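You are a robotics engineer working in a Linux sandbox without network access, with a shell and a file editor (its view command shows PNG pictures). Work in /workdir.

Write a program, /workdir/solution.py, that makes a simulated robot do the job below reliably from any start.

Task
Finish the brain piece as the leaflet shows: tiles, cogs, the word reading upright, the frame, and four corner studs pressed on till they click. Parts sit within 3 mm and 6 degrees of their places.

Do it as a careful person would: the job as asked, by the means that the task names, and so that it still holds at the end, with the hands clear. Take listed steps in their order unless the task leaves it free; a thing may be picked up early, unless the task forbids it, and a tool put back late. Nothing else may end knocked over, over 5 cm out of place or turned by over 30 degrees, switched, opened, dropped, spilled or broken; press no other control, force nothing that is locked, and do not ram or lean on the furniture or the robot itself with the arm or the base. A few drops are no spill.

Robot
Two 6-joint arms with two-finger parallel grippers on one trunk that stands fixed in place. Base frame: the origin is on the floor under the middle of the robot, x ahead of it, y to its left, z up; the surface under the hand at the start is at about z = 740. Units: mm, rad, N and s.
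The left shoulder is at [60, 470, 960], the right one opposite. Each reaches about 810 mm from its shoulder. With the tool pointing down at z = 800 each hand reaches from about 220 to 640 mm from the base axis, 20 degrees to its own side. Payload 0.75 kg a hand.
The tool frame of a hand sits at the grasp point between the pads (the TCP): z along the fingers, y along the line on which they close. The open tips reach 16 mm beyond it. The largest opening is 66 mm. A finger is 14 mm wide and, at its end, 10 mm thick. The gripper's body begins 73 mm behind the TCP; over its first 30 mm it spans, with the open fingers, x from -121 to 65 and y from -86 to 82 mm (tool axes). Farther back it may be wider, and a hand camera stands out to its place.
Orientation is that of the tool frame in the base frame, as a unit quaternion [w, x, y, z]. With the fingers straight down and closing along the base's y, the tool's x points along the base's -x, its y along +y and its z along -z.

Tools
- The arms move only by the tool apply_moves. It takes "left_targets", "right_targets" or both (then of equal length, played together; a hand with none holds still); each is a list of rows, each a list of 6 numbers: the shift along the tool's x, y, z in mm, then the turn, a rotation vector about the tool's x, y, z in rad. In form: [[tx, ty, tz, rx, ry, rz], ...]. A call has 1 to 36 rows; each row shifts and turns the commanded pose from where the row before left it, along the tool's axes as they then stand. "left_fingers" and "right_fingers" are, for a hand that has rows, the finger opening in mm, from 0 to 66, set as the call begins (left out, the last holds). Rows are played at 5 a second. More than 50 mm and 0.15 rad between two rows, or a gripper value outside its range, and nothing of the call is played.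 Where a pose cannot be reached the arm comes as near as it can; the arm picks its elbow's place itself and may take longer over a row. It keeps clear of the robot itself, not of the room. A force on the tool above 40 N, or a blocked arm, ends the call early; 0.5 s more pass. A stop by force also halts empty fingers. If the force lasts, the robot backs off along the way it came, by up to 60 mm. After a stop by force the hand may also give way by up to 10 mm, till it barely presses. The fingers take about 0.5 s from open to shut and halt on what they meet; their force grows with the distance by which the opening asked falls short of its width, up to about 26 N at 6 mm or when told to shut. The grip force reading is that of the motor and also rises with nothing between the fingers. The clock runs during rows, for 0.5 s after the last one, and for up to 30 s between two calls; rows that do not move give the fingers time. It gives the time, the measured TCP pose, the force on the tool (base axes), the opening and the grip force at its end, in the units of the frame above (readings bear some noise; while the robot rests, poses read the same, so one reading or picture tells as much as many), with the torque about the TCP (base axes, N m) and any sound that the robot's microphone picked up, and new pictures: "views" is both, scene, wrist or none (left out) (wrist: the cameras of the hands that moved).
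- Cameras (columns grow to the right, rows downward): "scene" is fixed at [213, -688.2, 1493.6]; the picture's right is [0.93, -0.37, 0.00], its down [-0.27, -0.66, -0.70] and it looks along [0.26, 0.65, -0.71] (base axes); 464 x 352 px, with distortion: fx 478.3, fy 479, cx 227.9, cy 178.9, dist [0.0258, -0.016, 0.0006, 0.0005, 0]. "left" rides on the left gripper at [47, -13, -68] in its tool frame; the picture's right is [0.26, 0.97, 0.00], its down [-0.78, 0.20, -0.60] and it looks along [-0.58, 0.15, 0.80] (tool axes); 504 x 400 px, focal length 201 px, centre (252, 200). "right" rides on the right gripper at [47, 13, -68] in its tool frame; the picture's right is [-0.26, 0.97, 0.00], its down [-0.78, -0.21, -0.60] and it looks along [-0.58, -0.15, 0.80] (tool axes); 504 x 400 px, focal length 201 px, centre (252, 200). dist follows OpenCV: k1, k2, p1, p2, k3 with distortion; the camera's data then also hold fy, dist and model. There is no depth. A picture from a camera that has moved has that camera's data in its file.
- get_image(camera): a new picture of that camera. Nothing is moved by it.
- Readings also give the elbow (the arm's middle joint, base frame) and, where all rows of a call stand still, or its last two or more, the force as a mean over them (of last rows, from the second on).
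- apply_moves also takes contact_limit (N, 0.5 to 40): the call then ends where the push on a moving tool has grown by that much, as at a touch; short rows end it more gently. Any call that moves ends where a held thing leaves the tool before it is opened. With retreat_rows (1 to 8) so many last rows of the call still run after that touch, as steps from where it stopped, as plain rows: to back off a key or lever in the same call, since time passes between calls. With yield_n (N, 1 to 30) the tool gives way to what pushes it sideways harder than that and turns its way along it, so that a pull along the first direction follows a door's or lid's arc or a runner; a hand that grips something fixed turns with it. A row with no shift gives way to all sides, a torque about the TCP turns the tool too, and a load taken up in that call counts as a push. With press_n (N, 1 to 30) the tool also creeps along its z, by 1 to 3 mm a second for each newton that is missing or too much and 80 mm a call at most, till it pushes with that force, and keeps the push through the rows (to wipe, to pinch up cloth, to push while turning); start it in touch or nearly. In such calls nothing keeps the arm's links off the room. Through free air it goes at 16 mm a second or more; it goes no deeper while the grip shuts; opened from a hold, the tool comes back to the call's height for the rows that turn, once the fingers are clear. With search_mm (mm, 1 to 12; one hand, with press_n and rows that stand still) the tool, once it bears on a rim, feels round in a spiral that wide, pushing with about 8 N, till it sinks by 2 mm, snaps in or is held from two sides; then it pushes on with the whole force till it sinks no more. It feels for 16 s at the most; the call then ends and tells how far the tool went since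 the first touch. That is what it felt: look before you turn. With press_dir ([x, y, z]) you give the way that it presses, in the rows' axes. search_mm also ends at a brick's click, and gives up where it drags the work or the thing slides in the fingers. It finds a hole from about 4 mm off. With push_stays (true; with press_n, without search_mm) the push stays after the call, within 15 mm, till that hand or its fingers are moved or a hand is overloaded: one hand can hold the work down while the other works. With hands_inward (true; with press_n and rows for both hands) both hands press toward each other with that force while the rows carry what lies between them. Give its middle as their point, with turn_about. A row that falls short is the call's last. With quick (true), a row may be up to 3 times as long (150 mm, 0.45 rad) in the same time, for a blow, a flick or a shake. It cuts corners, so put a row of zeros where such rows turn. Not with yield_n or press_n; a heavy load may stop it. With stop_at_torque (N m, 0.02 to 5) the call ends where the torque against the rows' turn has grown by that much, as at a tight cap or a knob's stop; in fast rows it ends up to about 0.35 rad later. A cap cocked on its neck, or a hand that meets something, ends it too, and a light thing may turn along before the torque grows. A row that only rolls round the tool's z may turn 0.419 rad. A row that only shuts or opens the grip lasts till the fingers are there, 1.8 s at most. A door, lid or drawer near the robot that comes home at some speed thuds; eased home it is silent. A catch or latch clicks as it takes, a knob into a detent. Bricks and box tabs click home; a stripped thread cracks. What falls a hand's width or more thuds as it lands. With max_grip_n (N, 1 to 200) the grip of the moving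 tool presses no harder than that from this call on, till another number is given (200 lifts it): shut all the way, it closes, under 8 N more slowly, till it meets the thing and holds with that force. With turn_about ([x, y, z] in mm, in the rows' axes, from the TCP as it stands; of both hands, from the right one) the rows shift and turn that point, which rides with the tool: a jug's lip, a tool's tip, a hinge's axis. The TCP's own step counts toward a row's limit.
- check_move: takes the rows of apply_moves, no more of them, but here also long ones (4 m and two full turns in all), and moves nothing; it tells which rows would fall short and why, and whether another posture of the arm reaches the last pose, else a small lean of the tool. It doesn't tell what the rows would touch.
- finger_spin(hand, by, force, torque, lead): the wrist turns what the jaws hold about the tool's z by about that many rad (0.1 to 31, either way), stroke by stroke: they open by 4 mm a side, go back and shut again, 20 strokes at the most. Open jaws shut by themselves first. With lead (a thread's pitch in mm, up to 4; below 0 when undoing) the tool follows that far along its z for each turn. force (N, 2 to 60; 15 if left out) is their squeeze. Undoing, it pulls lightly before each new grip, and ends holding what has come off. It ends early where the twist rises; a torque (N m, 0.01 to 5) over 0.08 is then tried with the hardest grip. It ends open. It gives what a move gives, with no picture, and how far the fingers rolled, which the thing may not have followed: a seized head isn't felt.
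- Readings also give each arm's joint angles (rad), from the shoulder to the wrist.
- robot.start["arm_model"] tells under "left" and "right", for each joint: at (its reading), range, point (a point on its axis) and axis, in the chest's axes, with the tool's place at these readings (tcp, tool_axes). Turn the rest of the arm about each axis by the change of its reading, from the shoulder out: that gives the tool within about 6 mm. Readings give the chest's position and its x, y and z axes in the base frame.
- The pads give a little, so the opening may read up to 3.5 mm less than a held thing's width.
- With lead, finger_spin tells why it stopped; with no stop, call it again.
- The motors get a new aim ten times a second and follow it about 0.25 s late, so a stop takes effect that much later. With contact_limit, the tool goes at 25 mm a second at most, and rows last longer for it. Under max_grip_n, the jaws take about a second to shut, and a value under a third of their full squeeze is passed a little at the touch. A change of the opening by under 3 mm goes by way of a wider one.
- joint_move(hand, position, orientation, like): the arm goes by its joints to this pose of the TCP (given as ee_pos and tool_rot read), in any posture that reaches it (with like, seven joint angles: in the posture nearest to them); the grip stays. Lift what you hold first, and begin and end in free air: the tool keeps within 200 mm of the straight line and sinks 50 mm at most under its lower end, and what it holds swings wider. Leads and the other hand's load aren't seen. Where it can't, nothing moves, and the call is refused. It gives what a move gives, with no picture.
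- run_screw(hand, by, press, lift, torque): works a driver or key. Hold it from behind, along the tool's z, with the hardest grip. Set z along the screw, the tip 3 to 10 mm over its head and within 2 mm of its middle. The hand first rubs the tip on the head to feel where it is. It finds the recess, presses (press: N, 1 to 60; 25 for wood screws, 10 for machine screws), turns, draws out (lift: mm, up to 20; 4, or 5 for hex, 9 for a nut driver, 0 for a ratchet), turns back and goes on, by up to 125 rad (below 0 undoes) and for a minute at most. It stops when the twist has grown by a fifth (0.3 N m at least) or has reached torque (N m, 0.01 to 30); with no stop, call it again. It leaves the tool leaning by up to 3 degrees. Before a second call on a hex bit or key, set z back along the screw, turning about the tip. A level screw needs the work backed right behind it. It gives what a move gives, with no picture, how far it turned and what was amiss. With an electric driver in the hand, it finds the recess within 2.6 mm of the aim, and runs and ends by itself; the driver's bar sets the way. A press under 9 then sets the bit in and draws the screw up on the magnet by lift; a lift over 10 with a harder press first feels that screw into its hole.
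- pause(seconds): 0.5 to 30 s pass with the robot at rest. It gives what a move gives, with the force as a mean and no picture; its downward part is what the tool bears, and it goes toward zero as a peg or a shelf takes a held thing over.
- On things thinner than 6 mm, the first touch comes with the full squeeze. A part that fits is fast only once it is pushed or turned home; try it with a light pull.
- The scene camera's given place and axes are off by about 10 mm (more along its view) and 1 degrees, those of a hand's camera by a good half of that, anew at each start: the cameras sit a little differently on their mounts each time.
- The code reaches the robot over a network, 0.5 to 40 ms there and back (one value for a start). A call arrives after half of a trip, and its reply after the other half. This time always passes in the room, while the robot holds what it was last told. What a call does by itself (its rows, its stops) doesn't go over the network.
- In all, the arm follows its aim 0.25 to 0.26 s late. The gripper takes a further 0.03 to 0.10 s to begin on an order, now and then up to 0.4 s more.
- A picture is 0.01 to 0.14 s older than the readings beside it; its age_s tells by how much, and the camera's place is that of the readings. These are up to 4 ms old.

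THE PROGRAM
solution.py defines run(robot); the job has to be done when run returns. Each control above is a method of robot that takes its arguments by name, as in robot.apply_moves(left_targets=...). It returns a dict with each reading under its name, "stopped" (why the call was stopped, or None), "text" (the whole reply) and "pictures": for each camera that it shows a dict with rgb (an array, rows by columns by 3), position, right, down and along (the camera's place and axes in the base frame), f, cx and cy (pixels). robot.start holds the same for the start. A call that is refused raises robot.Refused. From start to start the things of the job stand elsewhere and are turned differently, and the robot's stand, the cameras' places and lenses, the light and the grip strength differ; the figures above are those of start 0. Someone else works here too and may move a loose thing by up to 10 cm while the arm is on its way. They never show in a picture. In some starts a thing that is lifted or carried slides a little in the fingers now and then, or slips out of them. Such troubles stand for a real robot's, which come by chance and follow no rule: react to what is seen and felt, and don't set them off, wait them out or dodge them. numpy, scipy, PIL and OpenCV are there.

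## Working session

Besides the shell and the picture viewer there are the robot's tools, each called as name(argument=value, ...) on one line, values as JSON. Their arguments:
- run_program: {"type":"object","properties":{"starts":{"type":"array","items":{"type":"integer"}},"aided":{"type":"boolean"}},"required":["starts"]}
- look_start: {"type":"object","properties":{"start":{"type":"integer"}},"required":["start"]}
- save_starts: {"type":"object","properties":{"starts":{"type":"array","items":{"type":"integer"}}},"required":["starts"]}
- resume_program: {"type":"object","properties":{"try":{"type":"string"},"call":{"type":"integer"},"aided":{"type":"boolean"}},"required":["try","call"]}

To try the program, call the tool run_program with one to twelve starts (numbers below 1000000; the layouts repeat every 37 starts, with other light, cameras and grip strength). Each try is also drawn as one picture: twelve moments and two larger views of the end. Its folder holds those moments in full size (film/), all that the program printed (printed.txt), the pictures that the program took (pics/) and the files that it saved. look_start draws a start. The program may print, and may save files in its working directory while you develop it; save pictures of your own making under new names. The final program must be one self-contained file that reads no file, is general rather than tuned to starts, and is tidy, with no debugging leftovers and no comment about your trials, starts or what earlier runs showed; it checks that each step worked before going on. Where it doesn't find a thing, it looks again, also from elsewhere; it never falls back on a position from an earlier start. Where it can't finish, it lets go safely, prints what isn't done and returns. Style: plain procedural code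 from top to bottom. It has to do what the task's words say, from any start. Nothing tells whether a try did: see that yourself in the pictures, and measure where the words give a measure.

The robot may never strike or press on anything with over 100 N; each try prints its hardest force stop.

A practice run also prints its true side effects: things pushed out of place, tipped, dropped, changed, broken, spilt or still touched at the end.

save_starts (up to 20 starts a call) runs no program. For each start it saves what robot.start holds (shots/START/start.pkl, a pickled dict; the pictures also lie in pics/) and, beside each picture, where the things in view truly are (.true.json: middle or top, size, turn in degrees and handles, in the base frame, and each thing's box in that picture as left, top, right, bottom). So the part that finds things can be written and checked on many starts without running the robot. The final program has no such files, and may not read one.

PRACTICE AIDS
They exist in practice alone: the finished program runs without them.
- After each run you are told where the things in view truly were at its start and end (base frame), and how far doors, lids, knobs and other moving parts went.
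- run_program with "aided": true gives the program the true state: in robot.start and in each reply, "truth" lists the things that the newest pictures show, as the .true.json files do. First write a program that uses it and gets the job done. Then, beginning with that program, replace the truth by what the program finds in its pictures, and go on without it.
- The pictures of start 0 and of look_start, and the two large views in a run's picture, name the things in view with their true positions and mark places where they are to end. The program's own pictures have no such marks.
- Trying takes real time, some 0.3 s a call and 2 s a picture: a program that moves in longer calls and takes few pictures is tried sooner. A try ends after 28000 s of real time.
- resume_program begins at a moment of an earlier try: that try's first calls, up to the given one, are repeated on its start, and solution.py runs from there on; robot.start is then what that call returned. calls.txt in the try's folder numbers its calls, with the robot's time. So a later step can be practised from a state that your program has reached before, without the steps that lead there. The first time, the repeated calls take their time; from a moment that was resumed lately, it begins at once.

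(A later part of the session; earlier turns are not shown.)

```bash
cd /workdir; cat src/20_arm.py
```

```text
# ---------------------------------------------------------------- the arms

UPPER_ARM = np.array([60.0, 0.0, 300.0])
FOREARM = 300.0
HAND_LENGTH = 199.7
WRIST_TO_TOOL = np.array([[0, 0, 1], [0, 1, 0], [-1, 0, 0.0]])
EASY_REACH, MOST_REACH = 565.0, 604.0
MOUNT = {"left": twist([47.5, -12.6, -68.0, -0.5443, -0.4190, 1.2650]),
         "right": twist([47.5, 12.6, -68.3, -0.4482, -0.5835, 1.7594])}
# How far an aim must lie below or above a joint's angle before friction lets the joint move.
DEAD_BAND = np.array([[-2, -50, -16, -2, -3, -3], [2, -6, -1, 2, 3, 3]]) * 1e-3
STIFFNESS = np.array([200, 150, 200, 40, 100, 30])
# Spread of an arm's errors: joint zeros, camera mount, shoulder pose, sag, link lengths.
ARM_SPREAD = np.r_[np.array([1, 1, 1.5, 3, 3, 3]) * DEG, [6, 6, 8], [0.6 * DEG] * 3,
                   [3, 3, 3], [0.25 * DEG] * 3, [0.4 * DEG] * 4, [0.7] * 2]


def shoulder(hand):
    return np.array([60.0, 470.0 * SIDE[hand], 960.0])


def azimuth(hand, place):
    away = place - shoulder(hand)
    return np.arctan2(away[1], away[0])


def forward(hand, joints, longer=(0, 0)):
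    upper = rot_z(joints[0]) @ rot_y(joints[1])
    fore = upper @ rot_y(joints[2])
    wrist = fore @ rot_x(joints[3]) @ rot_y(joints[4]) @ rot_x(joints[5])
    place = (shoulder(hand) + upper @ (UPPER_ARM + longer[0] * UP) + fore[:, 0] * (FOREARM + longer[1])
             + wrist[:, 0] * HAND_LENGTH)
    return pose(wrist @ WRIST_TO_TOOL, place)


def wrist_of(hand, tools):
    return tools[..., :3, 3] - HAND_LENGTH * tools[..., :3, 2] - shoulder(hand)


def wrist_reach(hand, tools):
    return np.linalg.norm(wrist_of(hand, tools), axis=-1)


def backward(hand, tools):
    """The joint angles of a tool pose, or of an array of them."""
    wrist, far, upper = wrist_of(hand, tools), wrist_reach(hand, tools), np.linalg.norm(UPPER_ARM)
    crank = np.arctan2(UPPER_ARM[0], UPPER_ARM[2])
    at_shoulder = np.arccos(np.clip((upper ** 2 + far ** 2 - FOREARM ** 2) / (2 * upper * far), -1, 1))
    at_elbow = np.arccos(np.clip((upper ** 2 + FOREARM ** 2 - far ** 2) / (2 * upper * FOREARM), -1, 1))
    swing = np.arctan2(wrist[..., 1], wrist[..., 0])
    lift = np.pi / 2 - np.arcsin(wrist[..., 2] / far) - at_shoulder - crank
    bend = np.pi / 2 - at_elbow + crank
    undo_forearm = Rotation.from_euler("zy", -np.stack([swing, lift + bend], -1).reshape(-1, 2)).as_matrix()
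    rest = undo_forearm.reshape(tools[..., :3, :3].shape) @ tools[..., :3, :3] @ WRIST_TO_TOOL.T
    return np.stack([swing, lift, bend, np.arctan2(rest[..., 1, 0], -rest[..., 2, 0]),
                     np.arccos(np.clip(rest[..., 0, 0], -1, 1)), np.arctan2(rest[..., 0, 1], rest[..., 0, 2])], -1)


def true_tool(hand, joints, errors):
    """Where the tool truly is at these joint readings."""
    pitch = joints[1] + joints[2]
    hand_lever = np.cos(pitch) * np.cos(joints[4]) - np.sin(pitch) * np.sin(joints[4]) * np.cos(joints[3])
    load = [0.7 * np.sin(joints[1] + 0.2) + 0.5 * np.cos(pitch), np.cos(pitch) + 0.3 * hand_lever,
            -np.cos(pitch) * np.sin(joints[4]) * np.sin(joints[3]), hand_lever]
    tool = forward(hand, joints + errors[:6] + np.r_[0, errors[18:22] * load, 0], errors[22:24])
    base = pose(place=shoulder(hand))
    return base @ twist(errors[12:18]) @ inverse(base) @ tool


def camera_mount(hand, errors):
    return MOUNT[hand] @ twist(errors[6:12])


def joints_for(job, hand, tool):
    """The joint readings at which the tool truly has this pose."""
    aim = tool
    for _ in range(4):
        joints = backward(hand, aim)
        aim = forward(hand, joints) @ inverse(true_tool(hand, joints, job[hand]["errors"])) @ tool
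    return backward(hand, aim)


def tool_now(job, hand):
    return true_tool(hand, job[hand]["joints"], job[hand]["errors"])


def read_pose(reply, hand):
    w, x, y, z = reply[hand + "_tool_rot"]
    rot = Rotation.from_quat([x, y, z, w]).as_matrix()
    return pose(rot, reply[hand + "_ee_pos"])


def take_readings(job, reply):
    for hand in HANDS:
        job[hand]["joints"] = backward(hand, read_pose(reply, hand))
        job[hand]["width"] = reply[hand + "_width"]
    job["reply"] = reply
    heard = str(reply.get("heard"))
    if "snap" in heard or "pop" in heard:
        job["clicked"] = heard.rfind("snap") > heard.rfind("pop")
    if reply.get("heard"): note("HEARD", reply["heard"])  #DBG


def reset_aim(job, hand):
    """Gives the arm an aim that is known exactly, a little above where it stands."""
    robot, here = job["robot"], read_pose(job["reply"], hand)
    x, y, z, w = Rotation.from_matrix(here[:3, :3]).as_quat().tolist()
    for offset in ((0, 0, 12), (0, 15 * SIDE[hand], 15), (15, 30 * SIDE[hand], 30)):
        aim = shift(*offset) @ here
        try:
            reply = robot.joint_move(hand=hand, position=aim[:3, 3].tolist(), orientation=[w, x, y, z],
                                     like=job["reply"][hand + "_joint angles"])
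        except robot.Refused as refusal:  #DBG
            note("REFUSED", refusal); continue  #DBG
        except robot.Refused:
            continue
        take_readings(job, reply)
        job[hand].update(aim=aim, astray=False)
        break


def send(job, hand, aims, opening=None, look=False, **options):
    """Plays a list of aims as rows; a look returns the hand camera's view at their end."""
    arm, rows = job[hand], [] if aims else [[0.0] * 6] * 2
    for target in aims:
        step = untwist(inverse(arm["aim"]) @ target)
        pieces = int(max(np.linalg.norm(step[:3]) / 48, np.linalg.norm(step[3:]) / 0.145)) + 1
        for left in range(pieces, 0, -1):
            row = untwist(inverse(arm["aim"]) @ target) / left
            rows.append([float(value) for value in row])
            arm["aim"] = arm["aim"] @ twist(row)
    if opening is not None:
        options[hand + "_fingers"] = float(np.clip(opening, 0, 66))
    for first in range(0, len(rows), 36):
        last = first + 36 >= len(rows)
        reply = job["robot"].apply_moves(**{hand + "_targets": rows[first:first + 36]}, **options,
                                         views="wrist" if look and last else "none")
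        take_readings(job, reply)
        arm["astray"] |= "out of reach" in reply["text"]
        if "out of reach" in reply["text"]: note("SHORT", reply["text"].split("out of reach")[1].split("\n")[0][35:150])  #DBG
        if reply["stopped"]:
            note("STOPPED", reply["stopped"])  #DBG
            print("The", hand, "arm was stopped:", reply["stopped"])
            arm["aim"] = read_pose(reply, hand)
            if "measured one" not in reply["text"]:
                reset_aim(job, hand)
            break
    if look:
        if hand not in reply["pictures"]:
            reply = job["robot"].get_image(camera=hand)
        return make_view(job, hand, reply["pictures"][hand])


def follow(job, hand, path, rest=2, **options):
    """Moves through joint readings, aiming past each by the dead band of the way that the joint turns."""
    arm = job[hand]
    band, before, aims = arm["band"], arm["joints"], []
    way = np.zeros(6)
    for joints in path:
        way = np.where(abs(joints - before) > 3e-4, np.sign(joints - before), way)
        offset = band.mean(0) + way * (band[1] - band[0]) / 2
        aims.append(forward(hand, joints + offset))
        before = joints
    view = send(job, hand, aims + aims[-1:] * rest, **options)
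    short = path[-1] - arm["joints"]
    arm["astray"] |= abs(short[:2]).max() > 0.025 or abs(short).max() > 0.06
    if arm["astray"]: note("ASTRAY", hand, short * 1e3)  #DBG
    if not (job["reply"]["stopped"] or arm["astray"]):
        band += 0.3 * short * [1 - 0.7 * (way > 0), 1 - 0.7 * (way < 0)]
    return view


def glide(hand, start, end, stride=35.0):
    """Tool poses along a straight line, turning the way round that the wrist allows."""
    headings = [wrap(heading_of(tool) - azimuth(hand, tool[:3, 3])) + azimuth(hand, tool[:3, 3])
                for tool in (start, end)]
    first, last = (rot_z(-heading) @ tool[:3, :3] for heading, tool in zip(headings, (start, end)))
    tip = Rotation.from_matrix(first.T @ last).as_rotvec()
    turn = np.hypot(headings[1] - headings[0], np.linalg.norm(tip))
    count = int(max(np.linalg.norm(end[:3, 3] - start[:3, 3]) / stride, turn / 0.125)) + 1
    tools, most = [], max(wrist_reach(hand, start), wrist_reach(hand, end), EASY_REACH)
    for part in np.arange(1, count + 1) / count:
        rot = rot_z(headings[0] + part * (headings[1] - headings[0])) @ first @ cv2.Rodrigues(part * tip)[0]
        tool = pose(rot, start[:3, 3] + part * (end[:3, 3] - start[:3, 3]))
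        excess = wrist_reach(hand, tool) - most
        if excess > 0 and part < 1:
            tool[:2, 3] -= excess * unit(wrist_of(hand, tool)[:2])
        tools.append(tool)
    return tools


def move(job, hand, tools, stride=35.0, **options):
    """Moves the tool in straight lines through true poses, slowing down at each."""
    path, start = [job[hand]["joints"]], tool_now(job, hand)
    for tool in tools:
        path += [joints_for(job, hand, step) for step in glide(hand, start, tool, stride)]
        if abs(path[-1] - path[-2]).max() > 0.012:
            path[-1:] = [path[-2] + part * (path[-1] - path[-2]) for part in (0.6, 0.9, 1)]
        start = tool
    return follow(job, hand, path[1:], **options)


# ---------------------------------------------------------------- fine motion

# Fine motion uses the joints with little play: swing, shoulder, wrist pitch and the hand's own turn.
STEERED = [0, 1, 4, 5]
PLAY = np.array([2.5, 0, 0, 0, 5, 5]) * 1e-3
LEAST_REVERSAL = np.array([0.4, 0, 0, 0, 3, 1.5]) * 1e-3
TOUCH, LIGHT_PUSH = 2.0, 3.0


def joint_slopes(job, hand, point):
    """How a point of the tool shifts, and how the tool turns, as each joint turns."""
    tool, *others = (forward(hand, job[hand]["joints"] + step) for step in np.vstack([np.zeros(6), 1e-5 * np.eye(6)]))
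    return np.array([np.r_[carry(other, point) - carry(tool, point), untwist(other @ inverse(tool))[3:]]
                     for other in others]).T / 1e-5


def joint_torques(job, hand):
    """What each motor bears beyond the arm's own weight, in N m."""
    slopes, reply = joint_slopes(job, hand, -HAND_LENGTH * UP), job["reply"]
    return -np.r_[slopes[:3, :3].T @ reply[hand + "_force"] / 1000, slopes[3:, 3:].T @ reply[hand + "_moment"]]


def torques_for(job, hand, point, force):
    """The torques with which a point of the tool presses straight down."""
    return -force * joint_slopes(job, hand, point)[2] / 1000 + np.eye(6)[1] * job[hand]["drag"]


def push_of(job, hand):
    """How hard the tool presses down, in N beyond the shoulder's friction."""
    return (joint_torques(job, hand)[1] - job[hand]["drag"]) / -joint_slopes(job, hand, np.zeros(3))[2, 1] * 1000


def turn_joints(job, hand, steps, **options):
    """Aims at each of these offsets from the joints' present aims."""
    aim = backward(hand, job[hand]["aim"])
    return send(job, hand, [forward(hand, aim + step) for step in steps], **options)


def bear(job, hand, torques, parts=(1,)):
    """Changes the aim so that the arm's middle joints bear these torques."""
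    step = (torques - joint_torques(job, hand)) / STIFFNESS * [0, 1, 1, 1, 1, 0]
    turn_joints(job, hand, [part * step for part in parts])


def fine_step(job, hand, point, offset, yaw):
    """The change of aim that shifts a point of the tool and turns it about the vertical."""
    step = -0.5 * joint_torques(job, hand) / STIFFNESS
    step[STEERED] = np.linalg.solve(joint_slopes(job, hand, point)[[0, 1, 2, 5]][:, STEERED], np.r_[offset, yaw])
    return step


def remaining(job, hand, carried, goal):
    """The shift and the turn about the vertical that would take a frame on the tool to its goal."""
    now = tool_now(job, hand) @ carried
    return goal[:3, 3] - now[:3, 3], untwist(goal @ inverse(now))[5]


def lower(job, hand, carried, goal, stride, free=0.0, slant=np.zeros(2)):
    """Lowers a frame that rides with the tool to a goal in short steps; returns the height that is left.

    It is steered onto a line through the goal while it is higher than free, and stops where it touches.
    """
    arm, way, heights = job[hand], np.array([0, 1, 0, 0, -1, 0]), [np.inf] * 4
    for _ in range(30):
        miss, yaw = remaining(job, hand, carried, goal)
        height, aside, push = -miss[2], miss[:2] - slant * miss[2], push_of(job, hand)
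        note("    lower %.1f push %.1f" % (height, push), rot_z(-arm["joints"][0])[:2, :2] @ aside, "%.2f" % (yaw / DEG), joint_torques(job, hand), "tilt %.1f" % (tilt_of(inverse(goal) @ tool_now(job, hand) @ carried) / DEG))  #DBG
        if height < 0.7 or push > TOUCH + 2 * (height > free + 6) or np.linalg.norm(aside) > 15:
            break
        heights.append(height)
        if heights[-5] - height < 1.2:
            note("  STALLED")  #DBG
            arm["astray"] = True
            break
        if height > free + 4:
            arm["drag"] += 0.15 * np.clip(joint_torques(job, hand)[1] - arm["drag"], -0.4, 0.8)
        down, gain = min(stride, height + 0.3, max((height - free) / 2.5, 2.2)), 0.6 * (height > free + 0.3)
        step = fine_step(job, hand, carried[:3, 3], np.r_[gain * aside - slant * down, -down], gain * yaw)
        step[(step * way < 0) & (abs(step) < LEAST_REVERSAL)] = 0
        before, way = way, np.where(step == 0, way, np.sign(step))
        turn_joints(job, hand, [step + (way - before) * PLAY / 2])
    return height


def feel(job, hand, carried, goal, aside, swing):
    """Rubs a frame lightly to and fro over its goal, while it drifts to a line that lies aside of it."""
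    miss, yaw = remaining(job, hand, carried, goal)
    point, across = carried[:3, 3], rot_z(job[hand]["joints"][0])[:, 1]
    drift = fine_step(job, hand, point, (miss + aside * across) * [1, 1, 0], yaw)
    drift[1] = (torques_for(job, hand, point, LIGHT_PUSH) - joint_torques(job, hand))[1] / STIFFNESS[1]
    note("    feel %.1f %.3f" % (aside, swing), drift * 1e3)  #DBG
    beats = np.arange(1, 13)
    steps = np.outer(beats / 12, drift)
    steps[:, 4] += swing * np.sin(beats * np.pi / 2)
    steps[:, 5] += swing * np.sin(beats * np.pi / 3) * 0.7
    turn_joints(job, hand, steps)
```

```bash
cd /workdir; cat src/75_hand.py
```

```text
# ---------------------------------------------------------------- getting about

CARRY_Z = 803.0


def raised(frame, height):
    return shift(0, 0, height) @ frame


def travel(job, hand, tool, load=(), drop=0, **options):
    """Moves to a pose by the shortest of a few routes that is clear; the load lists points that ride along."""
    park(job, HANDS[1 - HANDS.index(hand)])
    job[hand]["parked"] = False
    if job[hand]["astray"]:
        reset_aim(job, hand)
    points = np.vstack([hand_points(66.0, 0), *load])
    heights, start, routes = height_maps(job)["wide"], tool_now(job, hand), []
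    for higher, back in product((0, 40, 90), (0, 60, 120, 200)):
        stops = [raised(end, max(CARRY_Z + higher - carry(end, points)[:, 2].min(), least))
                 for end, least in ((start, 0), (tool, drop))]
        stops[1:1] = [shift(-back, 0, 0) @ stop for stop in stops if back]
        steps = np.array([step for ends in zip(stops, stops[1:]) for step in glide(hand, *ends, 15)])
        swept = carry_all(steps, points)
        brushing = np.maximum(look_up(heights, swept) + 6 - swept[..., 2], 0).max(1).sum()
        routes.append((5 * brushing + 100 * (~within_limits(hand, steps, MOST_REACH)).sum() + higher + back, stops))
    stops = min(routes, key=lambda route: route[0])[1]
    note("  travel", hand, "%.0f" % min(route[0] for route in routes), tool[:3, 3])  #DBG
    return move(job, hand, [stop for stop in stops if min(abs(stop - end).max() for end in (start, tool)) > 3] + [tool],
                **options)


def park(job, hand):
    if not job[hand]["parked"]:
        travel(job, hand, mirrored(hand, *REST))
        reset_aim(job, hand)
    job[hand]["parked"] = True


def viewpoints(job, thing):
    """A hand and two poses side by side from which its camera sees a part well."""
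    kind, middle, best = thing["kind"], middle_of(thing), (np.inf,)
    world, length = height_maps(job, thing), kind["size"][0]
    marks = middle + np.outer(np.linspace(-0.5, 0.5, 7) * length, thing["pose"][:3, 0])
    for hand, far in product(HANDS, (75, 120)):
        rots = [tool_rot(azimuth(hand, middle) + turn * DEG, lean * DEG)
                for turn in range(-75, 76, 15) for lean in range(-10, 46, 5)]
        tools = np.array([[pose(rot, middle - rot @ (22, aside, far + 0.45 * length)) for rot in rots] for aside in (-45, 45)])
        local = (marks - tools[..., None, :3, 3]) @ tools[..., :3, :3]
        unseen = hidden(MOUNT[hand][:3, 3], local.reshape(-1, 3), finger_solids(66.0), 3).reshape(local.shape[:-1])
        unseen |= ~in_picture(job[hand]["lens"], carry(inverse(MOUNT[hand]), local), 15)
        rays = middle + unit(carry_all(tools, MOUNT[hand][None, :3, 3]) - middle) * np.arange(15, 90, 5)[:, None]
        covered = (look_up(world["near"], rays) > rays[..., 2]).any(-1)
        costs = (tool_costs(world, hand, tools, 66.0, 0) + 8 * unseen.mean(-1) + 6 * covered).sum(0)
        costs = varied(job, costs)
        cost = costs.min() + far / 20 + job[hand]["parked"] + np.linalg.norm(middle - shoulder(hand)) / 100
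        if cost < best[0]:
            best = (cost, hand, list(tools[:, np.argmin(costs)]))
    return best[1:]


def look_at(job, thing):
    """Two close views of a thing, or none if no hand gets to see it."""
    found = viewpoints(job, thing)
    if not found:
        return []
    hand, (first, second) = found
    return [travel(job, hand, first, opening=66, look=True), move(job, hand, [second], look=True)]


def inspect(job, thing):
    """Measures a part closely where it was spotted; False if it isn't there."""
    views = look_at(job, thing)
    known = bool(views) and recognise(job, thing, views)
    note("  inspect", thing["kind"]["name"], known, "%.2f" % thing.get("match", 0), middle_of(thing), "tilt %.0f yaw %.0f" % (tilt_of(thing["pose"]) / DEG, yaw_of(thing["pose"]) / DEG), thing.get("askew"))  #DBG
    for view in views: snap(job, "inspect", view, [(thing["pose"], thing["kind"])])  #DBG
    return known


# ---------------------------------------------------------------- picking up

def still_there(job, thing, view):
    """Corrects a part's pose by a view from just above it; False if the view doesn't show it there."""
    fit = fit_shape(thing["kind"], thing["pose"], [sight_of(job, view, built(job))], thing["pose"],
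                    held_to([1.5, 1.5, 1.0, 0.7 * DEG, 0.7 * DEG, 1.5 * DEG]), (7, 5, 4, 3, 2, 2))
    note("  hover %.2f n %d" % (fit["match"], fit["count"]), fit["pose"][:3, 3] - thing["pose"][:3, 3], untwist(inverse(thing["pose"]) @ fit["pose"])[3:] / DEG)  #DBG
    snap(job, "hover", view, [(fit["pose"], thing["kind"])], built(job))  #DBG
    if fit["match"] > 0.35:
        thing["pose"] = fit["pose"]
    return fit["match"] > 0.35


def holding(job, hand):
    return job[hand]["width"] > 8


def held_pose(job, hold):
    return tool_now(job, hold["hand"]) @ hold["pose"]


def measure_held(job, hold, view):
    """Fits the pose of the held part in the tool frame, where it may have slid; False if it isn't seen there."""
    kind, before = hold["kind"], hold["pose"]
    _, camera, blocks, margin = sight_of(job, view, built(job), 0.7)
    sights = [(view, inverse(view_tool(job, view)) @ camera, blocks, margin)]
    to_tool = frame_shift_matrix(shift(*-TIP) @ before)
    stiffness = to_tool.T @ held_to([1.0, 0.4, 0.6, 0.6 * DEG, 1.0 * DEG, 0.6 * DEG]) @ to_tool
    if kind["turns"] == ROUND:
        stiffness[5, :] /= 6
        stiffness[:, 5] /= 6
    fit = fit_shape(kind, before, sights, before, stiffness, (6, 4, 3, 2, 2))
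    if fit["match"] < max(hold.get("match", 0) - 0.15, 0.45):
        swings = np.arange(-4, 5) * min(2.5 / kind["size"][0], 4 * DEG)
        frames = [pose(rot_y(swing), TIP) @ shift(*-TIP) @ before for swing in swings]
        shifts = np.array(list(product(np.arange(-8, 8.1), [0], np.arange(-6, 8.1))))
        slid = locate(kind, frames, shifts, sights, stiffness * 0.3)
        note("  slid? %.2f -> %.2f" % (fit["match"], slid["match"]))  #DBG
        fit = slid if slid["match"] > fit["match"] + 0.12 else fit
    note("  held %.2f n %d w %.1f" % (fit["match"], fit["count"], view["width"]), untwist(fit["pose"] @ inverse(before))[3:] / DEG, fit["pose"][:3, 3] - before[:3, 3])  #DBG
    snap(job, "held", view, [(view_tool(job, view) @ fit["pose"], kind)], built(job))  #DBG
    if fit["match"] > 0.35:
        hold.update(pose=fit["pose"], match=fit["match"])
    return fit["match"] > 0.35


def let_go(job, hand, opening):
    send(job, hand, [], opening=opening)
    move(job, hand, [raised(tool_now(job, hand), 35)], stride=12)


def pick(job, thing, plan):
    """Takes a part; returns how it is held, or None with the hand empty and clear of it."""
    hand, grasp, kind = plan["hand"], plan["grasp"], thing["kind"]
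    up = (thing["pose"] @ resting_frame(thing))[:3, 2]
    above, opening = shift(*20 * up), min(plan["width"] + 2 * plan["gap"], 66)
    view = travel(job, hand, raised(above @ thing["pose"] @ grasp, 30), opening=66, look=True)
    if not still_there(job, thing, view):
        return None
    view = move(job, hand, [above @ thing["pose"] @ grasp], opening=opening, look=True)
    if not still_there(job, thing, view):
        return None
    tool = thing["pose"] @ grasp
    for _ in range(2):
        lower(job, hand, shift(*TIP), tool @ shift(*TIP), 4.5, 0, up[:2] / up[2])
        bear(job, hand, np.zeros(6))
        left = -remaining(job, hand, shift(*TIP), tool @ shift(*TIP))[0][2]
        if left < 2.2:
            break
    if left < 4:
        send(job, hand, [], opening=0)
    note("  closed w %.1f of %.1f" % (job[hand]["width"], plan["width"]), carry(inverse(tool_now(job, hand)) @ tool, TIP) - TIP, job["reply"][hand + "_grasp_force"])  #DBG
    if left >= 4 or not holding(job, hand) or job[hand]["width"] > plan["width"] + 3:
        let_go(job, hand, opening)
        return None
    hold = {"hand": hand, "kind": kind, "pose": inverse(tool_now(job, hand)) @ thing["pose"], "origin": tool}
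    hold["pose"][1, 3] -= carry(hold["pose"] @ grasp, TIP)[1]
    measure_held(job, hold, move(job, hand, [raised(above @ tool, 15)], look=True))
    return hold


# ---------------------------------------------------------------- putting down

def load_of(hold):
    half = hold["kind"]["size"] / 2
    return carry(hold["pose"], list(product(np.linspace(-half[0], half[0], 9), (-half[1], half[1]), (0, 2 * half[2]))))


def fallen(job, hold):
    """The part that has slipped from the fingers, as it may lie below them."""
    frame = held_pose(job, hold)
    note("  FALLEN", frame[:3, 3])  #DBG
    return {"kind": hold["kind"], "pose": level(*frame[:2, 3], ground_at(job, *frame[:2, 3]), yaw_of(frame))}


def set_down(job, hold, tool):
    """Puts the held part on the ground; returns it as it should now lie."""
    hand, kind = hold["hand"], hold["kind"]
    view = holding(job, hand) and travel(job, hand, raised(tool, 20), load_of(hold), 20, look=True)
    if not holding(job, hand):
        return fallen(job, hold)
    measure_held(job, hold, view)
    corners = carry(tool @ hold["pose"], kind["corners"])
    lower(job, hand, np.eye(4), raised(tool, (ground_at(job, *corners[:, :2].T) - corners[:, 2]).max() - 1), 6, 1)
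    thing = {"kind": kind, "pose": held_pose(job, hold), "laid": True}
    let_go(job, hand, min(job[hand]["width"] + 11, 66))
    return thing


def put_aside(job, hold):
    """Sets the held part down on the nearest handy spot."""
    hand, world = hold["hand"], height_maps(job)
    if not holding(job, hand):
        return fallen(job, hold)
    tools = free_spots(world, hold["kind"]) @ inverse(hold["pose"])
    costs = (tool_costs(world, hand, raised(tools, 2), job[hand]["width"], 5)
             + np.linalg.norm(tools[:, :3, 3] - tool_now(job, hand)[:3, 3], axis=1) / 100)
    return set_down(job, hold, tools[np.argmin(costs)] if np.isfinite(costs).any() else hold["origin"])


# ---------------------------------------------------------------- fitting parts into their places

# How far aside of the goal each round of feeling leads, and how widely the wrist swings in it.
SEARCH = [(0.8, 0.012), (-0.8, 0.016), (1.8, 0.02), (-1.8, 0.022), (0.5, 0.026)]
SEATED = 2.5


def measure_panel(job, views, hold=None):
    """The panel's pose as these views show it, or None. The panel can slide, so the job's pose follows it."""
    others = built(job)[1:] + ([(held_pose(job, hold), hold["kind"])] if hold else [])
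    sights, start = [sight_of(job, view, others) for view in views], job["panel"]
    to_tool = frame_shift_matrix(inverse(view_tool(job, views[-1])) @ start)
    stiffness = to_tool.T @ held_to([2.0, 2.0, 1.2] + [0.4 * DEG] * 3) @ to_tool
    fit = fit_shape(job["panel shape"], start, sights, start, stiffness, (7, 5, 4, 3, 2, 2))
    if fit["match"] < 0.7:
        frames = [start @ level(0, 0, 0, turn * DEG) for turn in np.arange(-9, 10, 1.5)]
        slid = locate(job["panel shape"], frames, shift_grid(24, 1.5), sights, stiffness)
        note("  panel slid? %.2f -> %.2f" % (fit["match"], slid["match"]))  #DBG
        fit = slid if slid["match"] > fit["match"] + 0.15 else fit
    at = carry(inverse(start), view_tool(job, views[-1])[:3, 3])  #DBG
    note("  panel %.2f n %d" % (fit["match"], fit["count"]), carry(fit["pose"], at) - carry(job["panel"], at), untwist(inverse(job["panel"]) @ fit["pose"])[3:] / DEG, fit["pose"][:2, 3])  #DBG
    snap(job, "panel", views[-1], [(fit["pose"], job["panel shape"])], others)  #DBG
    if fit["match"] < 0.55 or fit["count"] < 12:
        return None
    shift_panel(job, fit["pose"])
    return fit["pose"]


def nearest_turn(kind, goal, frame):
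    """The goal, turned by the part's symmetry to lie nearest to a pose."""
    turn = yaw_of(inverse(goal) @ frame)
    return goal @ level(0, 0, 0, turn if kind["turns"] == ROUND else turn - wrap(turn, 2 * np.pi / kind["turns"]))


def lift_of(kind, frame, goal):
    """How far above its seat the highest part of a part's underside is."""
    base = kind["corners"] * ([1, 1, 0] if kind["turns"] != ROUND else [0.2, 0.2, 0])
    return carry(inverse(goal) @ frame, base)[:, 2].max()


def in_reach(hand, tool):
    """Whether the arm can take a pose at all, with none of the margins that planning keeps."""
    joints = backward(hand, tool) / DEG
    return wrist_reach(hand, tool) < MOST_REACH + 4 and joints[1] < 72 and joints[4] < 123 and abs(joints[5]) < 173


def goal_of(job, hold, place):
    """Where the held part is to go, by the panel as its hand has last seen it."""
    return nearest_turn(hold["kind"], hold["panel"] @ place, held_pose(job, hold))


def hover(job, hold, place, toward):
    """Brings the held part over its place and measures the panel from there; False if that fails."""
    hand, kind = hold["hand"], hold["kind"]
    for _ in range(3):
        goal = nearest_turn(kind, job["panel"] @ place, toward)
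        if not (holding(job, hand) and in_reach(hand, goal @ inverse(hold["pose"]))):
            note("  OUT OF REACH", holding(job, hand))  #DBG
            return False
        tool = raised(goal, kind["entry"] + 26) @ inverse(hold["pose"])
        view = travel(job, hand, tool, load_of(hold), 20, look=True)
        if not (holding(job, hand) and measure_held(job, hold, view)):
            return False
        hold["panel"] = measure_panel(job, [view], hold)
        if hold["panel"] is None:
            return False
        off = inverse(goal_of(job, hold, place)) @ held_pose(job, hold)
        if np.linalg.norm(off[:2, 3]) < 5 and tilt_of(off) < 1.3 * DEG:
            break
    return True


def look_closely(job, hold):
    """Measures the held part and the panel once more; either may have slid at the touch."""
    view = send(job, hold["hand"], [], look=True)
    measure_held(job, hold, view)
    others = built(job)[1:] + [(held_pose(job, hold), hold["kind"])]
    fit = track_panel(job, view, hold["panel"], 1.5, (7, 5, 4, 3, 2, 2), others)
    note("  close %.2f n %d" % (fit["match"], fit["count"]), carry(fit["pose"] @ inverse(hold["panel"]), held_pose(job, hold)[:3, 3]) - held_pose(job, hold)[:3, 3])  #DBG
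    if fit["match"] > 0.7 and fit["count"] > 24:
        hold["panel"] = fit["pose"]
        shift_panel(job, fit["pose"])


def sink(job, hold, place, height, enough):
    """Lowers the held part to a height above its seat, feeling for the way till it is low enough.

    Returns how high it stays. It is steered to the goal down to its entry, and guided by its seat below that.
    """
    hand, kind = hold["hand"], hold["kind"]
    for search in SEARCH + [None]:
        frame, goal = held_pose(job, hold), goal_of(job, hold, place)
        target = height - min(lift_of(kind, frame, goal) - (inverse(goal) @ frame)[2, 3], 2)
        lower(job, hand, hold["pose"], raised(goal, target), 3.5, kind["entry"] - target)
        look_closely(job, hold)
        frame, goal = held_pose(job, hold), goal_of(job, hold, place)
        left = lift_of(kind, frame, goal)
        note("  left %.1f tilt %.1f" % (left, tilt_of(inverse(goal) @ frame) / DEG), (inverse(goal) @ frame)[:3, 3])  #DBG
        if left < enough or not search or not holding(job, hand) or tilt_of(inverse(goal) @ frame) > 6 * DEG:
            return left
        feel(job, hand, hold["pose"], goal, *search)


def press_home(job, hold):
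    """Presses the held stud straight down, harder and harder till it clicks."""
    hand = hold["hand"]
    for force in (6, 10, 14, 19):
        if job["clicked"] or job["reply"]["stopped"]:
            break
        bear(job, hand, torques_for(job, hand, hold["pose"][:3, 3], force), (0.4, 0.7, 1, 1))
        note("  pressed", force, held_pose(job, hold)[:3, 3], "push %.1f" % push_of(job, hand), joint_torques(job, hand), torques_for(job, hand, hold["pose"][:3, 3], force))  #DBG


def insert(job, hold, place, toward):
    """Guides the held part into its place; True once it is in far enough to be let go."""
    hand, kind, entry = hold["hand"], hold["kind"], hold["kind"]["entry"]
    caught = max(entry - 2.4, 4.6)
    for attempt in range(3):
        if not hover(job, hold, place, toward):
            return False
        left = sink(job, hold, place, entry - 4.5, caught)
        if left < caught and entry > 10:
            left = sink(job, hold, place, 0, SEATED)
        if left < caught and kind["name"] == "stud":
            press_home(job, hold)
        if job["clicked"] or (left < caught and (left < SEATED + 1 or attempt or "bar" not in kind["name"])):
            return True
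        if not holding(job, hand):
            return False
        bear(job, hand, np.zeros(6))
        move(job, hand, [raised(tool_now(job, hand), entry + 15 - left)], stride=8)
    return False


def measure_seat(job, thing, goal, views):
    """Measures a part on the panel, in views that are placed by the panel itself; True if it is seated."""
    kind = thing["kind"]
    for view in views:
        fit = track_panel(job, view, job["panel"], 2, (5, 4, 3, 2, 2), built(job)[1:] + [(goal, kind)])
        if fit["match"] > 0.55:
            view["correction"] = job["panel"] @ inverse(fit["pose"])
    sights = [sight_of(job, view, built(job)) for view in views]
    snug, slack = held_to([0.7, 0.7, 0.4, 0.3 * DEG, 0.3 * DEG, 3 * DEG]), held_to([2, 2, 3, 4 * DEG, 4 * DEG, 6 * DEG])
    starts = [(goal, snug), (thing["pose"], slack)] + [(raised(goal, height), slack) for height in (0, 4, 8)]
    turns = [level(0, 0, 0, turn * DEG) for turn in ((0, 13, 26) if "cog" in kind["name"] else (0,))]
    fits = [fit_shape(kind, start @ turn, sights, start @ turn, stiffness, (5, 4, 3, 2, 2))
            for (start, stiffness), turn in product(starts, turns)]
    offs = [inverse(nearest_turn(kind, goal, fit["pose"])) @ fit["pose"] for fit in fits]
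    seated = [lift_of(kind, off, np.eye(4)) < SEATED and np.linalg.norm(off[:2, 3]) < 2.5 for off in offs]
    best = np.argmax([fit["match"] + 0.04 * good for fit, good in zip(fits, seated)])
    thing.update(pose=fits[best]["pose"], measured=fits[best]["match"] > 0.65)
    note("  check %.2f n %d" % (fits[best]["match"], fits[best]["count"]), seated[best], "lift %.1f" % lift_of(kind, offs[best], np.eye(4)), untwist(offs[best]) * [1, 1, 1, 57, 57, 57], np.array([fit["match"] for fit in fits]))  #DBG
    for view in views: snap(job, "check", view, [(thing["pose"], kind)], built(job))  #DBG
    return seated[best] and fits[best]["match"] > 0.55


def check_seat(job, thing, place):
    """Looks at a part that was let go in its place; True if it is seated."""
    views = look_at(job, thing)
    if views:
        measure_panel(job, views)
    seated = measure_seat(job, thing, nearest_turn(thing["kind"], job["panel"] @ place, thing["pose"]), views)
    return job["clicked"] if thing["kind"]["name"] == "stud" else seated
```

```bash
cd /workdir; cat src/70_plan.py src/90_main.py
```

```text
# ---------------------------------------------------------------- planning

PLANNED_REACH = 596.0
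LOWEST_JOINTS, HIGHEST_JOINTS = (-180, -180, -180, -75, 15, -165), (180, 68.3, 65, 75, 118, 165)
LEANS = np.arange(-30, 51, 5) * DEG
# Cuts through a finger: z, x from and to, and y from and to beyond the tip.
FINGER_CUTS = [(16.5, -2, 9, 0, 4), (10, -4, 10.5, 0, 7), (2, -6.5, 11.5, 1, 10), (-8, -10, 13.5, 2, 13),
               (-21, -14, 16, 3, 18), (-35, -19, 20, 4, 45), (-55, -26, 24, 6, 55)]
BODY_POINTS = ([(x, y, -73) for x in (-35, 35) for y in (-86, -43, 0, 43, 86)]
               + [(x, y, z) for y in (-28, 0, 28) for x, z in ((68, -73), (47, -64), (-80, -73), (-121, -73), (-121, -135))]
               + [(x, y, -200) for x in (-45, 45) for y in (-45, 45)])
TIP = np.array([3.5, 0, 16.2])
# How far ahead the robot keeps the TCP and the gripper's body, to be clear of its own trunk.
LEAST_AHEAD, BODY_AHEAD = 228.0, 178.0


def obstacles(job, skip=None):
    loose = [(thing["pose"], thing["kind"]) for thing in job["loose"] if thing is not skip]
    return [job["board"], job["leaflet"]] + built(job) + loose


def varied(job, costs):
    """Costs with some chance in them once a step has gone wrong, so that the next try differs."""
    return costs + min(job["setbacks"], 4) * 0.6 * job["chance"].random(costs.shape)


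def height_maps(job, skip=None):
    """The height of everything on a millimetre grid: with a slight margin, with a wide one, and its lows."""
    x, y = map_grid(1.0)
    top = np.full((x.size, y.size), TABLE_Z, np.float32)
    for frame, model in obstacles(job, skip):
        corners = carry(frame, model["corners"])[:, :2] - MAP_LOW
        rows, columns = (slice(max(int(low), 0), max(int(high) + 2, 0)) for low, high in zip(corners.min(0), corners.max(0)))
        for planes in model["solids"]:
            nx, ny, nz, offset = moved_solid(frame, planes).T[..., None, None]
            nz = np.where(abs(nz) < 1e-6, 1e-6, nz)
            z = -(nx * x[rows] + ny * y[:, columns] + offset) / nz
            upper, lower = np.where(nz > 0, z, np.inf).min(0), np.where(nz < 0, z, -np.inf).max(0)
            top[rows, columns] = np.maximum(top[rows, columns], np.where(upper > lower, upper, 0))
    near, wide = (cv2.getStructuringElement(cv2.MORPH_ELLIPSE, (size, size)) for size in (5, 17))
    return {"near": cv2.dilate(top, near), "wide": cv2.dilate(top, wide),
            "low": cv2.erode(np.where(table_depth(job, x, y) > 0, top, np.float32(0)), wide)}


def look_up(heights, points):
    cells = np.clip(np.round(points[..., :2] - MAP_LOW).astype(int), 0, np.array(heights.shape) - 1)
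    return heights[cells[..., 0], cells[..., 1]]


def hand_points(widths, gap):
    """Points on the hand, for each width of a grip that opens by the gap on each side."""
    fingers = np.array([(x, side * y, z, side) for z, x0, x1, y0, y1 in FINGER_CUTS for side in (-1, 1)
                        for x in (x0, (x0 + x1) / 2, x1) for y in (y0, (y0 + y1 + gap) / 2, y1 + gap)])
    points = np.vstack([fingers, np.c_[BODY_POINTS, np.zeros(len(BODY_POINTS))]])
    return points[:, :3] + np.multiply.outer(np.asarray(widths) / 2, np.outer(points[:, 3], [0, 1, 0]))


def carry_all(frames, points):
    return points @ frames[..., :3, :3].swapaxes(-1, -2) + frames[..., None, :3, 3]


def within_limits(hand, tools, reach):
    """Which tool poses the arm can take."""
    joints, body = backward(hand, tools) / DEG, carry_all(tools, np.array(BODY_POINTS))
    clear = (body[..., 0] + 0.2 * np.maximum(body[..., 2] - 860, 0)).min(-1) > BODY_AHEAD
    return ((wrist_reach(hand, tools) < reach) & clear & (tools[..., 0, 3] > LEAST_AHEAD)
            & np.all((joints > LOWEST_JOINTS) & (joints < HIGHEST_JOINTS), axis=-1))


def tool_costs(world, hand, tools, widths, gap):
    """How awkward each tool pose is; endless where the arm can't take it or the hand would touch something."""
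    costs = np.full(tools.shape[:-2], np.inf)
    able = within_limits(hand, tools, PLANNED_REACH)
    tools = tools[able]
    points = carry_all(tools, hand_points(np.broadcast_to(widths, able.shape)[able], gap))
    touching, crowded = (points[..., 2] - look_up(world[name], points) < 0.3 for name in ("near", "wide"))
    joints = backward(hand, tools)
    cost = (((1 + tools[:, 2, 2]) * 12) + (tools[:, 2, 1] / 0.12) ** 2 + (joints[:, 5] / 2.5) ** 2 + (joints[:, 3] / 0.9) ** 2
            + (np.maximum(wrist_reach(hand, tools) - 560, 0) / 22) ** 2 + (np.maximum(joints[:, 1] / DEG - 62, 0) / 3) ** 2
            + 0.25 * crowded.sum(1))
    costs[able] = np.where(touching.any(1), np.inf, cost)
    return costs


def resting_frame(thing):
    """The frame at a part's middle, within the part, whose axes are its own and whose z points up the most."""
    rot = max(Rotation.create_group("O").as_matrix(), key=lambda rot: (thing["pose"][:3, :3] @ rot)[2, 2] + 1e-3 * rot.trace())
    return pose(np.round(rot), UP * thing["kind"]["size"][2] / 2)


def grasp_table(kind, rest, rough=False):
    """The ways to hold a part that rests like this: tool poses in the part's frame, like ones along the first axis.

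    Rough ways meet the part askew; they only serve to fetch it from where no square grip reaches.
    """
    upright, on_end, is_round = rest[2, 2] > 0.5, abs(rest[2, 2]) > 0.5, kind["turns"] == ROUND
    extent, rows = abs(rest[:3, :3]).T @ kind["size"], []
    turns, count = kind["turns"] if upright else 1, ROUND if is_round and on_end else 4
    offsets = {200: np.arange(-20, 66, 16 if rough else 8), 60: (-14, 0, 14)}.get(kind["size"][0], (0,))
    skews = np.array([0] if count == ROUND or not rough else [-30, -15, 0, 15, 30]) * DEG
    rolls = np.array([-18, -9, 0, 9, 18] if rough else [0]) * DEG
    for heading in np.arange(count // turns) * 2 * np.pi / count:
        ahead, closing = rot_z(heading).T[:2]
        width = kind["size"][0] if count == ROUND else abs(closing) @ extent
        if width > 61 or (is_round and abs(rest[2, :3] @ closing) > 0.5):
            continue
        for lean, offset, higher, skew, roll in product(LEANS, offsets if width < 50 else (0,), (0, 3), skews, rolls):
            if upright:
                contact = UP * (kind["grip"] + 5.5 * abs(np.sin(lean)) + higher - extent[2] / 2)
            else:
                contact = UP * (higher / 2 - 1) - rest[2, :3] * 2.5 * is_round
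            rot = rot_z(heading + skew) @ rot_x(roll) @ tool_rot(0, lean)
            wide = width / np.cos(skew) + 24 * abs(np.tan(skew)) + 10 * abs(np.sin(roll))
            cost = (0.6 * higher + 3 * (width > 50) + (skew / 0.2) ** 2
                    + (((offset - 44) / 30) ** 2 if extent[0] > 100 else abs(offset) / 10))
            if wide < 62 and (BODY_POINTS @ rot[2]).min() - TIP @ rot[2] + contact[2] > extent[2] / 2 + 4:
                rows.append((rest @ pose(rot, contact - offset * ahead - rot @ TIP), wide, cost, lean, heading))
    table = dict(zip(("tools", "width", "cost", "lean", "heading"), map(np.array, zip(*rows))))
    return dict(table, tools=np.array([level(0, 0, 0, turn * 2 * np.pi / turns) @ table["tools"] for turn in range(turns)]))


def grasp_costs(world, hand, frame, table, gap, wanted=True):
    """For each way to hold a part at this pose, its cost and which of the like ones is best."""
    costs = np.full(table["tools"].shape[:2], np.inf)
    wanted = np.broadcast_to(wanted, costs.shape[1])
    if wanted.any():
        costs[:, wanted] = tool_costs(world, hand, frame @ table["tools"][:, wanted], table["width"][wanted], gap)
    return costs.min(0), costs.argmin(0)


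def free_spots(world, kind):
    """Level poses on bare, flat ground with room for a part and the fingers round it."""
    half = kind["size"][:2] / 2 + [4, 12] if kind["size"][0] > 100 else np.full(2, kind["size"][0] / 2 + 14)
    patch = np.array([(u, v, 0) for u, v in product(*(np.linspace(-reach, reach, int(reach / 6) + 2) for reach in half))])
    places = np.array(list(product(np.arange(230, 620, 12.0), np.arange(-408, 409, 24.0), [0])))
    found = []
    for yaw in np.arange(0, 360, 30) * DEG:
        spots = np.tile(level(0, 0, 0, yaw), (len(places), 1, 1))
        spots[:, :3, 3] = places
        spots[:, 2, 3] = look_up(world["near"], carry_all(spots, patch)).max(1)
        lows = look_up(world["low"], carry_all(spots, patch * [*np.maximum(1 - 16 / half, 0), 0])).min(1)
        found.append(spots[(spots[:, 2, 3] < BOARD_Z + 0.5) & (spots[:, 2, 3] - lows < 0.5)])
    return np.vstack(found)


def plan_entry(hand, table, choice, like, put, final):
    return {"hand": hand, "grasp": table["tools"][like, choice], "width": table["width"][choice], "put": put,
            "final": final}


def plan_transfer(job, world, thing, goal, table, picks):
    """Straight to the goal if one hand can do that, else to a spot from which one can; None if there is no way."""
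    kind = thing["kind"]
    ends = {hand: grasp_costs(world, hand, shift(0, 0, 1.5) @ goal, table, 2.5) for hand in HANDS}
    places = {hand: ends[hand][0] + table["cost"] for hand in HANDS}
    hand = min(HANDS, key=lambda hand: (picks[hand][0] + places[hand]).min())
    choice = np.argmin(picks[hand][0] + places[hand])
    if np.isfinite(picks[hand][0][choice] + places[hand][choice]) and not thing.get("askew"):
        put = goal @ table["tools"][ends[hand][1][choice], choice]
        return plan_entry(hand, table, choice, picks[hand][1][choice], put, True)
    if not any(np.isfinite(picks[hand][0]).any() for hand in HANDS):
        return None
    spots = free_spots(world, kind)
    spots = spots[np.arctan2(spots[:, 1, 0], spots[:, 0, 0]) % (2 * np.pi) < 2 * np.pi / kind["turns"] - 0.01]
    giver, taker = (min(HANDS, key=lambda hand: costs[hand].min()) for costs in ({h: picks[h][0] for h in HANDS}, places))
    far = np.maximum(*(np.linalg.norm(spots[:, :2, 3] - shoulder(hand)[:2], axis=1) for hand in (giver, taker)))
    near = np.linalg.norm(spots[:, :2, 3] - thing["pose"][:2, 3], axis=1)
    best, found = (np.inf, None), 0
    for spot in spots[np.argsort(np.maximum(far, 480) + 0.1 * near)][:500]:
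        onward = min((grasp_costs(world, hand, spot, table, 5, np.isfinite(places[hand]))[0] + places[hand]).min() for hand in HANDS)
        for hand in HANDS if np.isfinite(onward) else ():
            puts, likes = grasp_costs(world, hand, spot, table, 5, np.isfinite(picks[hand][0]))
            costs = onward + puts + picks[hand][0] + table["cost"]
            choice = np.argmin(costs)
            found += np.isfinite(costs[choice])
            if costs[choice] < best[0]:
                put = spot @ table["tools"][likes[choice], choice]
                best = costs[choice], plan_entry(hand, table, choice, picks[hand][1][choice], put, False)
        if found > 25:
            break
    return best[1]


def plan_set_down(world, thing, rest, table, picks, turns):
    """Brings a part to a handy spot, tipping it toward upright by one of the given turns on the way."""
    kind, best = thing["kind"], (np.inf, None)
    spots = free_spots(world, kind)
    wanted_tilt = 0 if rest[2, 2] > -0.5 else np.pi / 2
    for hand, turn in product(HANDS, np.array(turns) * DEG):
        away = np.linalg.norm(spots[:, :2, 3] - shoulder(hand)[:2], axis=1)
        awkward = ((away - 420) / 70) ** 2 + np.linalg.norm(spots[:, :2, 3] - thing["pose"][:2, 3], axis=1) / 200
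        costs = picks[hand][0] + table["cost"] + 12 * (1 - np.cos(table["lean"] + turn)) + 3 * (abs(turn) < 65 * DEG)
        tipped = np.array([pose(rot_y(-turn) @ rot_z(-heading)) @ inverse(rest) for heading in table["heading"]])
        useful = (abs(np.arccos(np.clip(tipped[:, 2, 2], -1, 1)) - wanted_tilt) < 35 * DEG) | (turn == 0)
        costs[~useful | (table["lean"] + turn < LEANS[0] - 0.01) | (table["lean"] + turn > LEANS[-1] + 0.01)] = np.inf
        for choice in [choice for choice in np.argsort(costs)[:6] if np.isfinite(costs[choice])]:
            targets = spots @ shift(0, 0, -carry(tipped[choice], kind["corners"])[:, 2].min()) @ tipped[choice]
            tools = targets @ table["tools"][0, choice]
            order = np.argsort(awkward + 1e3 * ~within_limits(hand, tools, PLANNED_REACH))[:400]
            total = costs[choice] + awkward[order] + tool_costs(world, hand, tools[order], table["width"][choice], 5)
            if len(total) and total.min() < best[0]:
                best = total.min(), plan_entry(hand, table, choice, picks[hand][1][choice],
                                               tools[order[np.argmin(total)]], False)
    return best[1]


def easiest_approach(job, world, place, table, rolls):
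    """The place, rolled a little about its long axis where that brings it within easier reach."""
    places = [place @ pose(rot_x(roll), (0, 0, 12 * abs(roll))) for roll in rolls]
    costs = [min((grasp_costs(world, hand, shift(0, 0, 1.5) @ job["panel"] @ other, table, 2.5)[0] + table["cost"]).min()
                 for hand in HANDS) + (roll / 0.08) ** 2 for other, roll in zip(places, rolls)]
    return places[np.argmin(costs)]


def plan_move(job, thing, place):
    """The next pick and put that brings a part toward its place on the panel (without one: to a handy spot), or None."""
    world, rest = height_maps(job, thing), resting_frame(thing)
    for gap, rough in ((5, False), (2.5, False), (4, True)):
        table = grasp_table(thing["kind"], rest, rough)
        table["cost"] = varied(job, table["cost"])
        picks = {hand: grasp_costs(world, hand, thing["pose"], table, gap) for hand in HANDS}
        if rough or place is None:
            plan = None
        elif rest[2, 2] > 0.5:
            if "bar" in thing["kind"]["name"] and gap == 5:
                place = easiest_approach(job, world, place, table, np.array([0, -3, 3, -5, 5]) * DEG)
            plan = plan_transfer(job, world, thing, job["panel"] @ place, table, picks)
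        else:
            plan = plan_set_down(world, thing, rest, table, picks, (-70, -60, 60, 70))
        if not plan and gap < 5:
            plan = plan_set_down(world, thing, rest, table, picks, (0,))
        if plan:
            return dict(plan, gap=gap, rough=rough, place=place)
    return None


# ---------------------------------------------------------------- the job

MOST_ROUNDS = 20


def first_look(job):
    """Calibrates both arms and maps the table; False if the panel or the furniture isn't found."""
    views = {}
    for hand in HANDS:
        move(job, hand, [mirrored(hand, *REST)])
        reset_aim(job, hand)
    for hand in HANDS:
        views[hand] = survey(job, hand)
        job[hand]["lens"] = views[hand][0]
        if not measure_fingers(job, hand, views[hand]):
            return False
        learn_arm(job, hand, [views[hand][i] for i in (2, 3, 1, 4, 5, 0)])
    for hand in HANDS:
        if "panel" in job:
            learn_arm(job, hand, panel_views(job, hand))
        note("KEYS", hand, len(job[hand]["keys"]))  #DBG
        if len(job[hand]["keys"]) < 3:
            return False
        balance_colours(job, hand, views[hand])
    keep("survey0.pkl", [{k: v for k, v in view.items() if k != "rgb"} for view in views["left"] + views["right"]])  #DBG
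    found = find_furniture(job, views["left"] + views["right"])
    detect(job, views["left"] + views["right"])
    note("SURVEY", found, job["panel"][:2, 3], yaw_of(job["panel"]) / DEG, [(t["kind"]["name"], "%.2f" % t["score"], *t["pose"][:2, 3].astype(int).tolist()) for t in job["loose"]])  #DBG
    return found


def look_again(job):
    """Finds the panel and the loose parts anew."""
    for hand in HANDS:
        park(job, hand)
    job["surveys"] += 1
    views = survey(job, "left") + survey(job, "right")
    keep("survey%d.pkl" % job["surveys"], [{k: v for k, v in view.items() if k != "rgb"} for view in views])  #DBG
    if measure_panel(job, views[2:4]) is None:
        score, frame = max((spot_panel(job, view, yaw_of(job["panel"]) + np.arange(-30, 31, 3) * DEG) for view in views),
                           key=lambda found: found[0])
        if score > 0.35:
            shift_panel(job, frame)
            measure_panel(job, views[2:4])
    detect(job, views)
    note("SURVEY", job["panel"][:2, 3], yaw_of(job["panel"]) / DEG, [(t["kind"]["name"], "%.2f" % t["score"], *t["pose"][:2, 3].astype(int).tolist()) for t in job["loose"]])  #DBG


def take_from_list(job, name, goal):
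    """The spotted part of this kind that lies nearest to the goal, or None."""
    alike = [thing for thing in job["loose"] if thing["kind"]["name"] == name]
    nearest = min(alike, key=lambda thing: np.linalg.norm(thing["pose"][:2, 3] - goal[:2, 3]), default=None)
    job["loose"] = [thing for thing in job["loose"] if thing is not nearest]
    return nearest


def make_room(job):
    """Moves aside those studs that would be hard to get at once the frame stands."""
    frame = [{"kind": job["kinds"][name], "pose": job["panel"] @ place} for name, place in STEPS if "bar" in name]
    for thing in [thing for thing in job["loose"] if thing["kind"]["name"] == "stud"]:
        later = plan_move(dict(job, placed=job["placed"] + frame), thing, STEPS[-1][1])
        near = np.abs(carry(inverse(job["panel"]), thing["pose"][:3, 3])).max() < 170
        if near and (not later or later["rough"]) and inspect(job, thing):
            plan = plan_move(job, thing, None)
            note("  MAKE ROOM", bool(plan))  #DBG
            hold = plan and pick(job, thing, plan)
            if hold:
                thing.update(set_down(job, hold, plan["put"]))


def do_step(job, name, place):
    """Fetches a part of this kind and seats it in its place; False if that fails again and again."""
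    thing = None
    job.update(setbacks=0, missed=[], clicked=False)
    for _ in range(MOST_ROUNDS):
        thing = thing or take_from_list(job, name, job["panel"] @ place)
        if not thing:
            look_again(job)
            continue
        spotted = dict(thing)
        plan = (thing.pop("measured", False) or inspect(job, thing)) and plan_move(job, thing, place)
        if plan: note("  plan", plan["hand"], "final", plan["final"], "gap", plan["gap"], "rough", plan["rough"], "tip %.0f" % (tilt_of(plan["place"]) / DEG), "lean %.0f %.0f" % (180 - tilt_of(thing["pose"] @ plan["grasp"]) / DEG, 180 - tilt_of(plan["put"]) / DEG), "reach %.0f %.0f" % (wrist_reach(plan["hand"], thing["pose"] @ plan["grasp"]), wrist_reach(plan["hand"], plan["put"])), plan["put"][:3, 3])  #DBG
        if plan is None: note("  NO PLAN"); keep("noplan%d.pkl" % CALLS[0], ({k: v for k, v in job.items() if k not in ("robot", "reply")}, thing, place))  #DBG
        hold = plan and pick(job, thing, plan)
        if not plan:
            job["missed"].append(spotted)
            thing, job["loose"] = None, []
        elif hold and not plan["final"]:
            thing = set_down(job, hold, plan["put"])
            continue
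        elif hold and insert(job, hold, plan["place"], plan["put"] @ hold["pose"]):
            thing = {"kind": hold["kind"], "pose": held_pose(job, hold)}
            if "bar" in name or "cog" in name:
                bear(job, hold["hand"], np.zeros(6))
            let_go(job, hold["hand"], plan["width"] + (14 if name == "stud" else 5))
            if check_seat(job, thing, place):
                job["placed"].append(dict(thing, pose=nearest_turn(thing["kind"], job["panel"] @ place, thing["pose"])))
                return True
        elif hold:
            thing = put_aside(job, hold)
        job["setbacks"] += 1
        note("  SETBACK", job["setbacks"])  #DBG
    return False


def run(robot):
    robot = Logged(robot)  #DBG
    job = start_job(robot)
    ready = False
    while not ready and job["surveys"] < 4:
        ready = first_look(job)
        job["surveys"] += not ready
    if ready:
        for name, place in STEPS:
            note("STEP", len(job["placed"]), name); checkpoint(job, len(job["placed"]))  #DBG
            if not do_step(job, name, place):
                break
            if name == "word":
                make_room(job)
        for hand in HANDS:
            park(job, hand)
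    for name, _ in STEPS[len(job["placed"]):]:
        print("Not done:", name)
    note("END", len(job["placed"]), *(np.round(job[hand]["band"] * 1e3).tolist() for hand in HANDS), [job[hand]["drag"] for hand in HANDS])  #DBG
```

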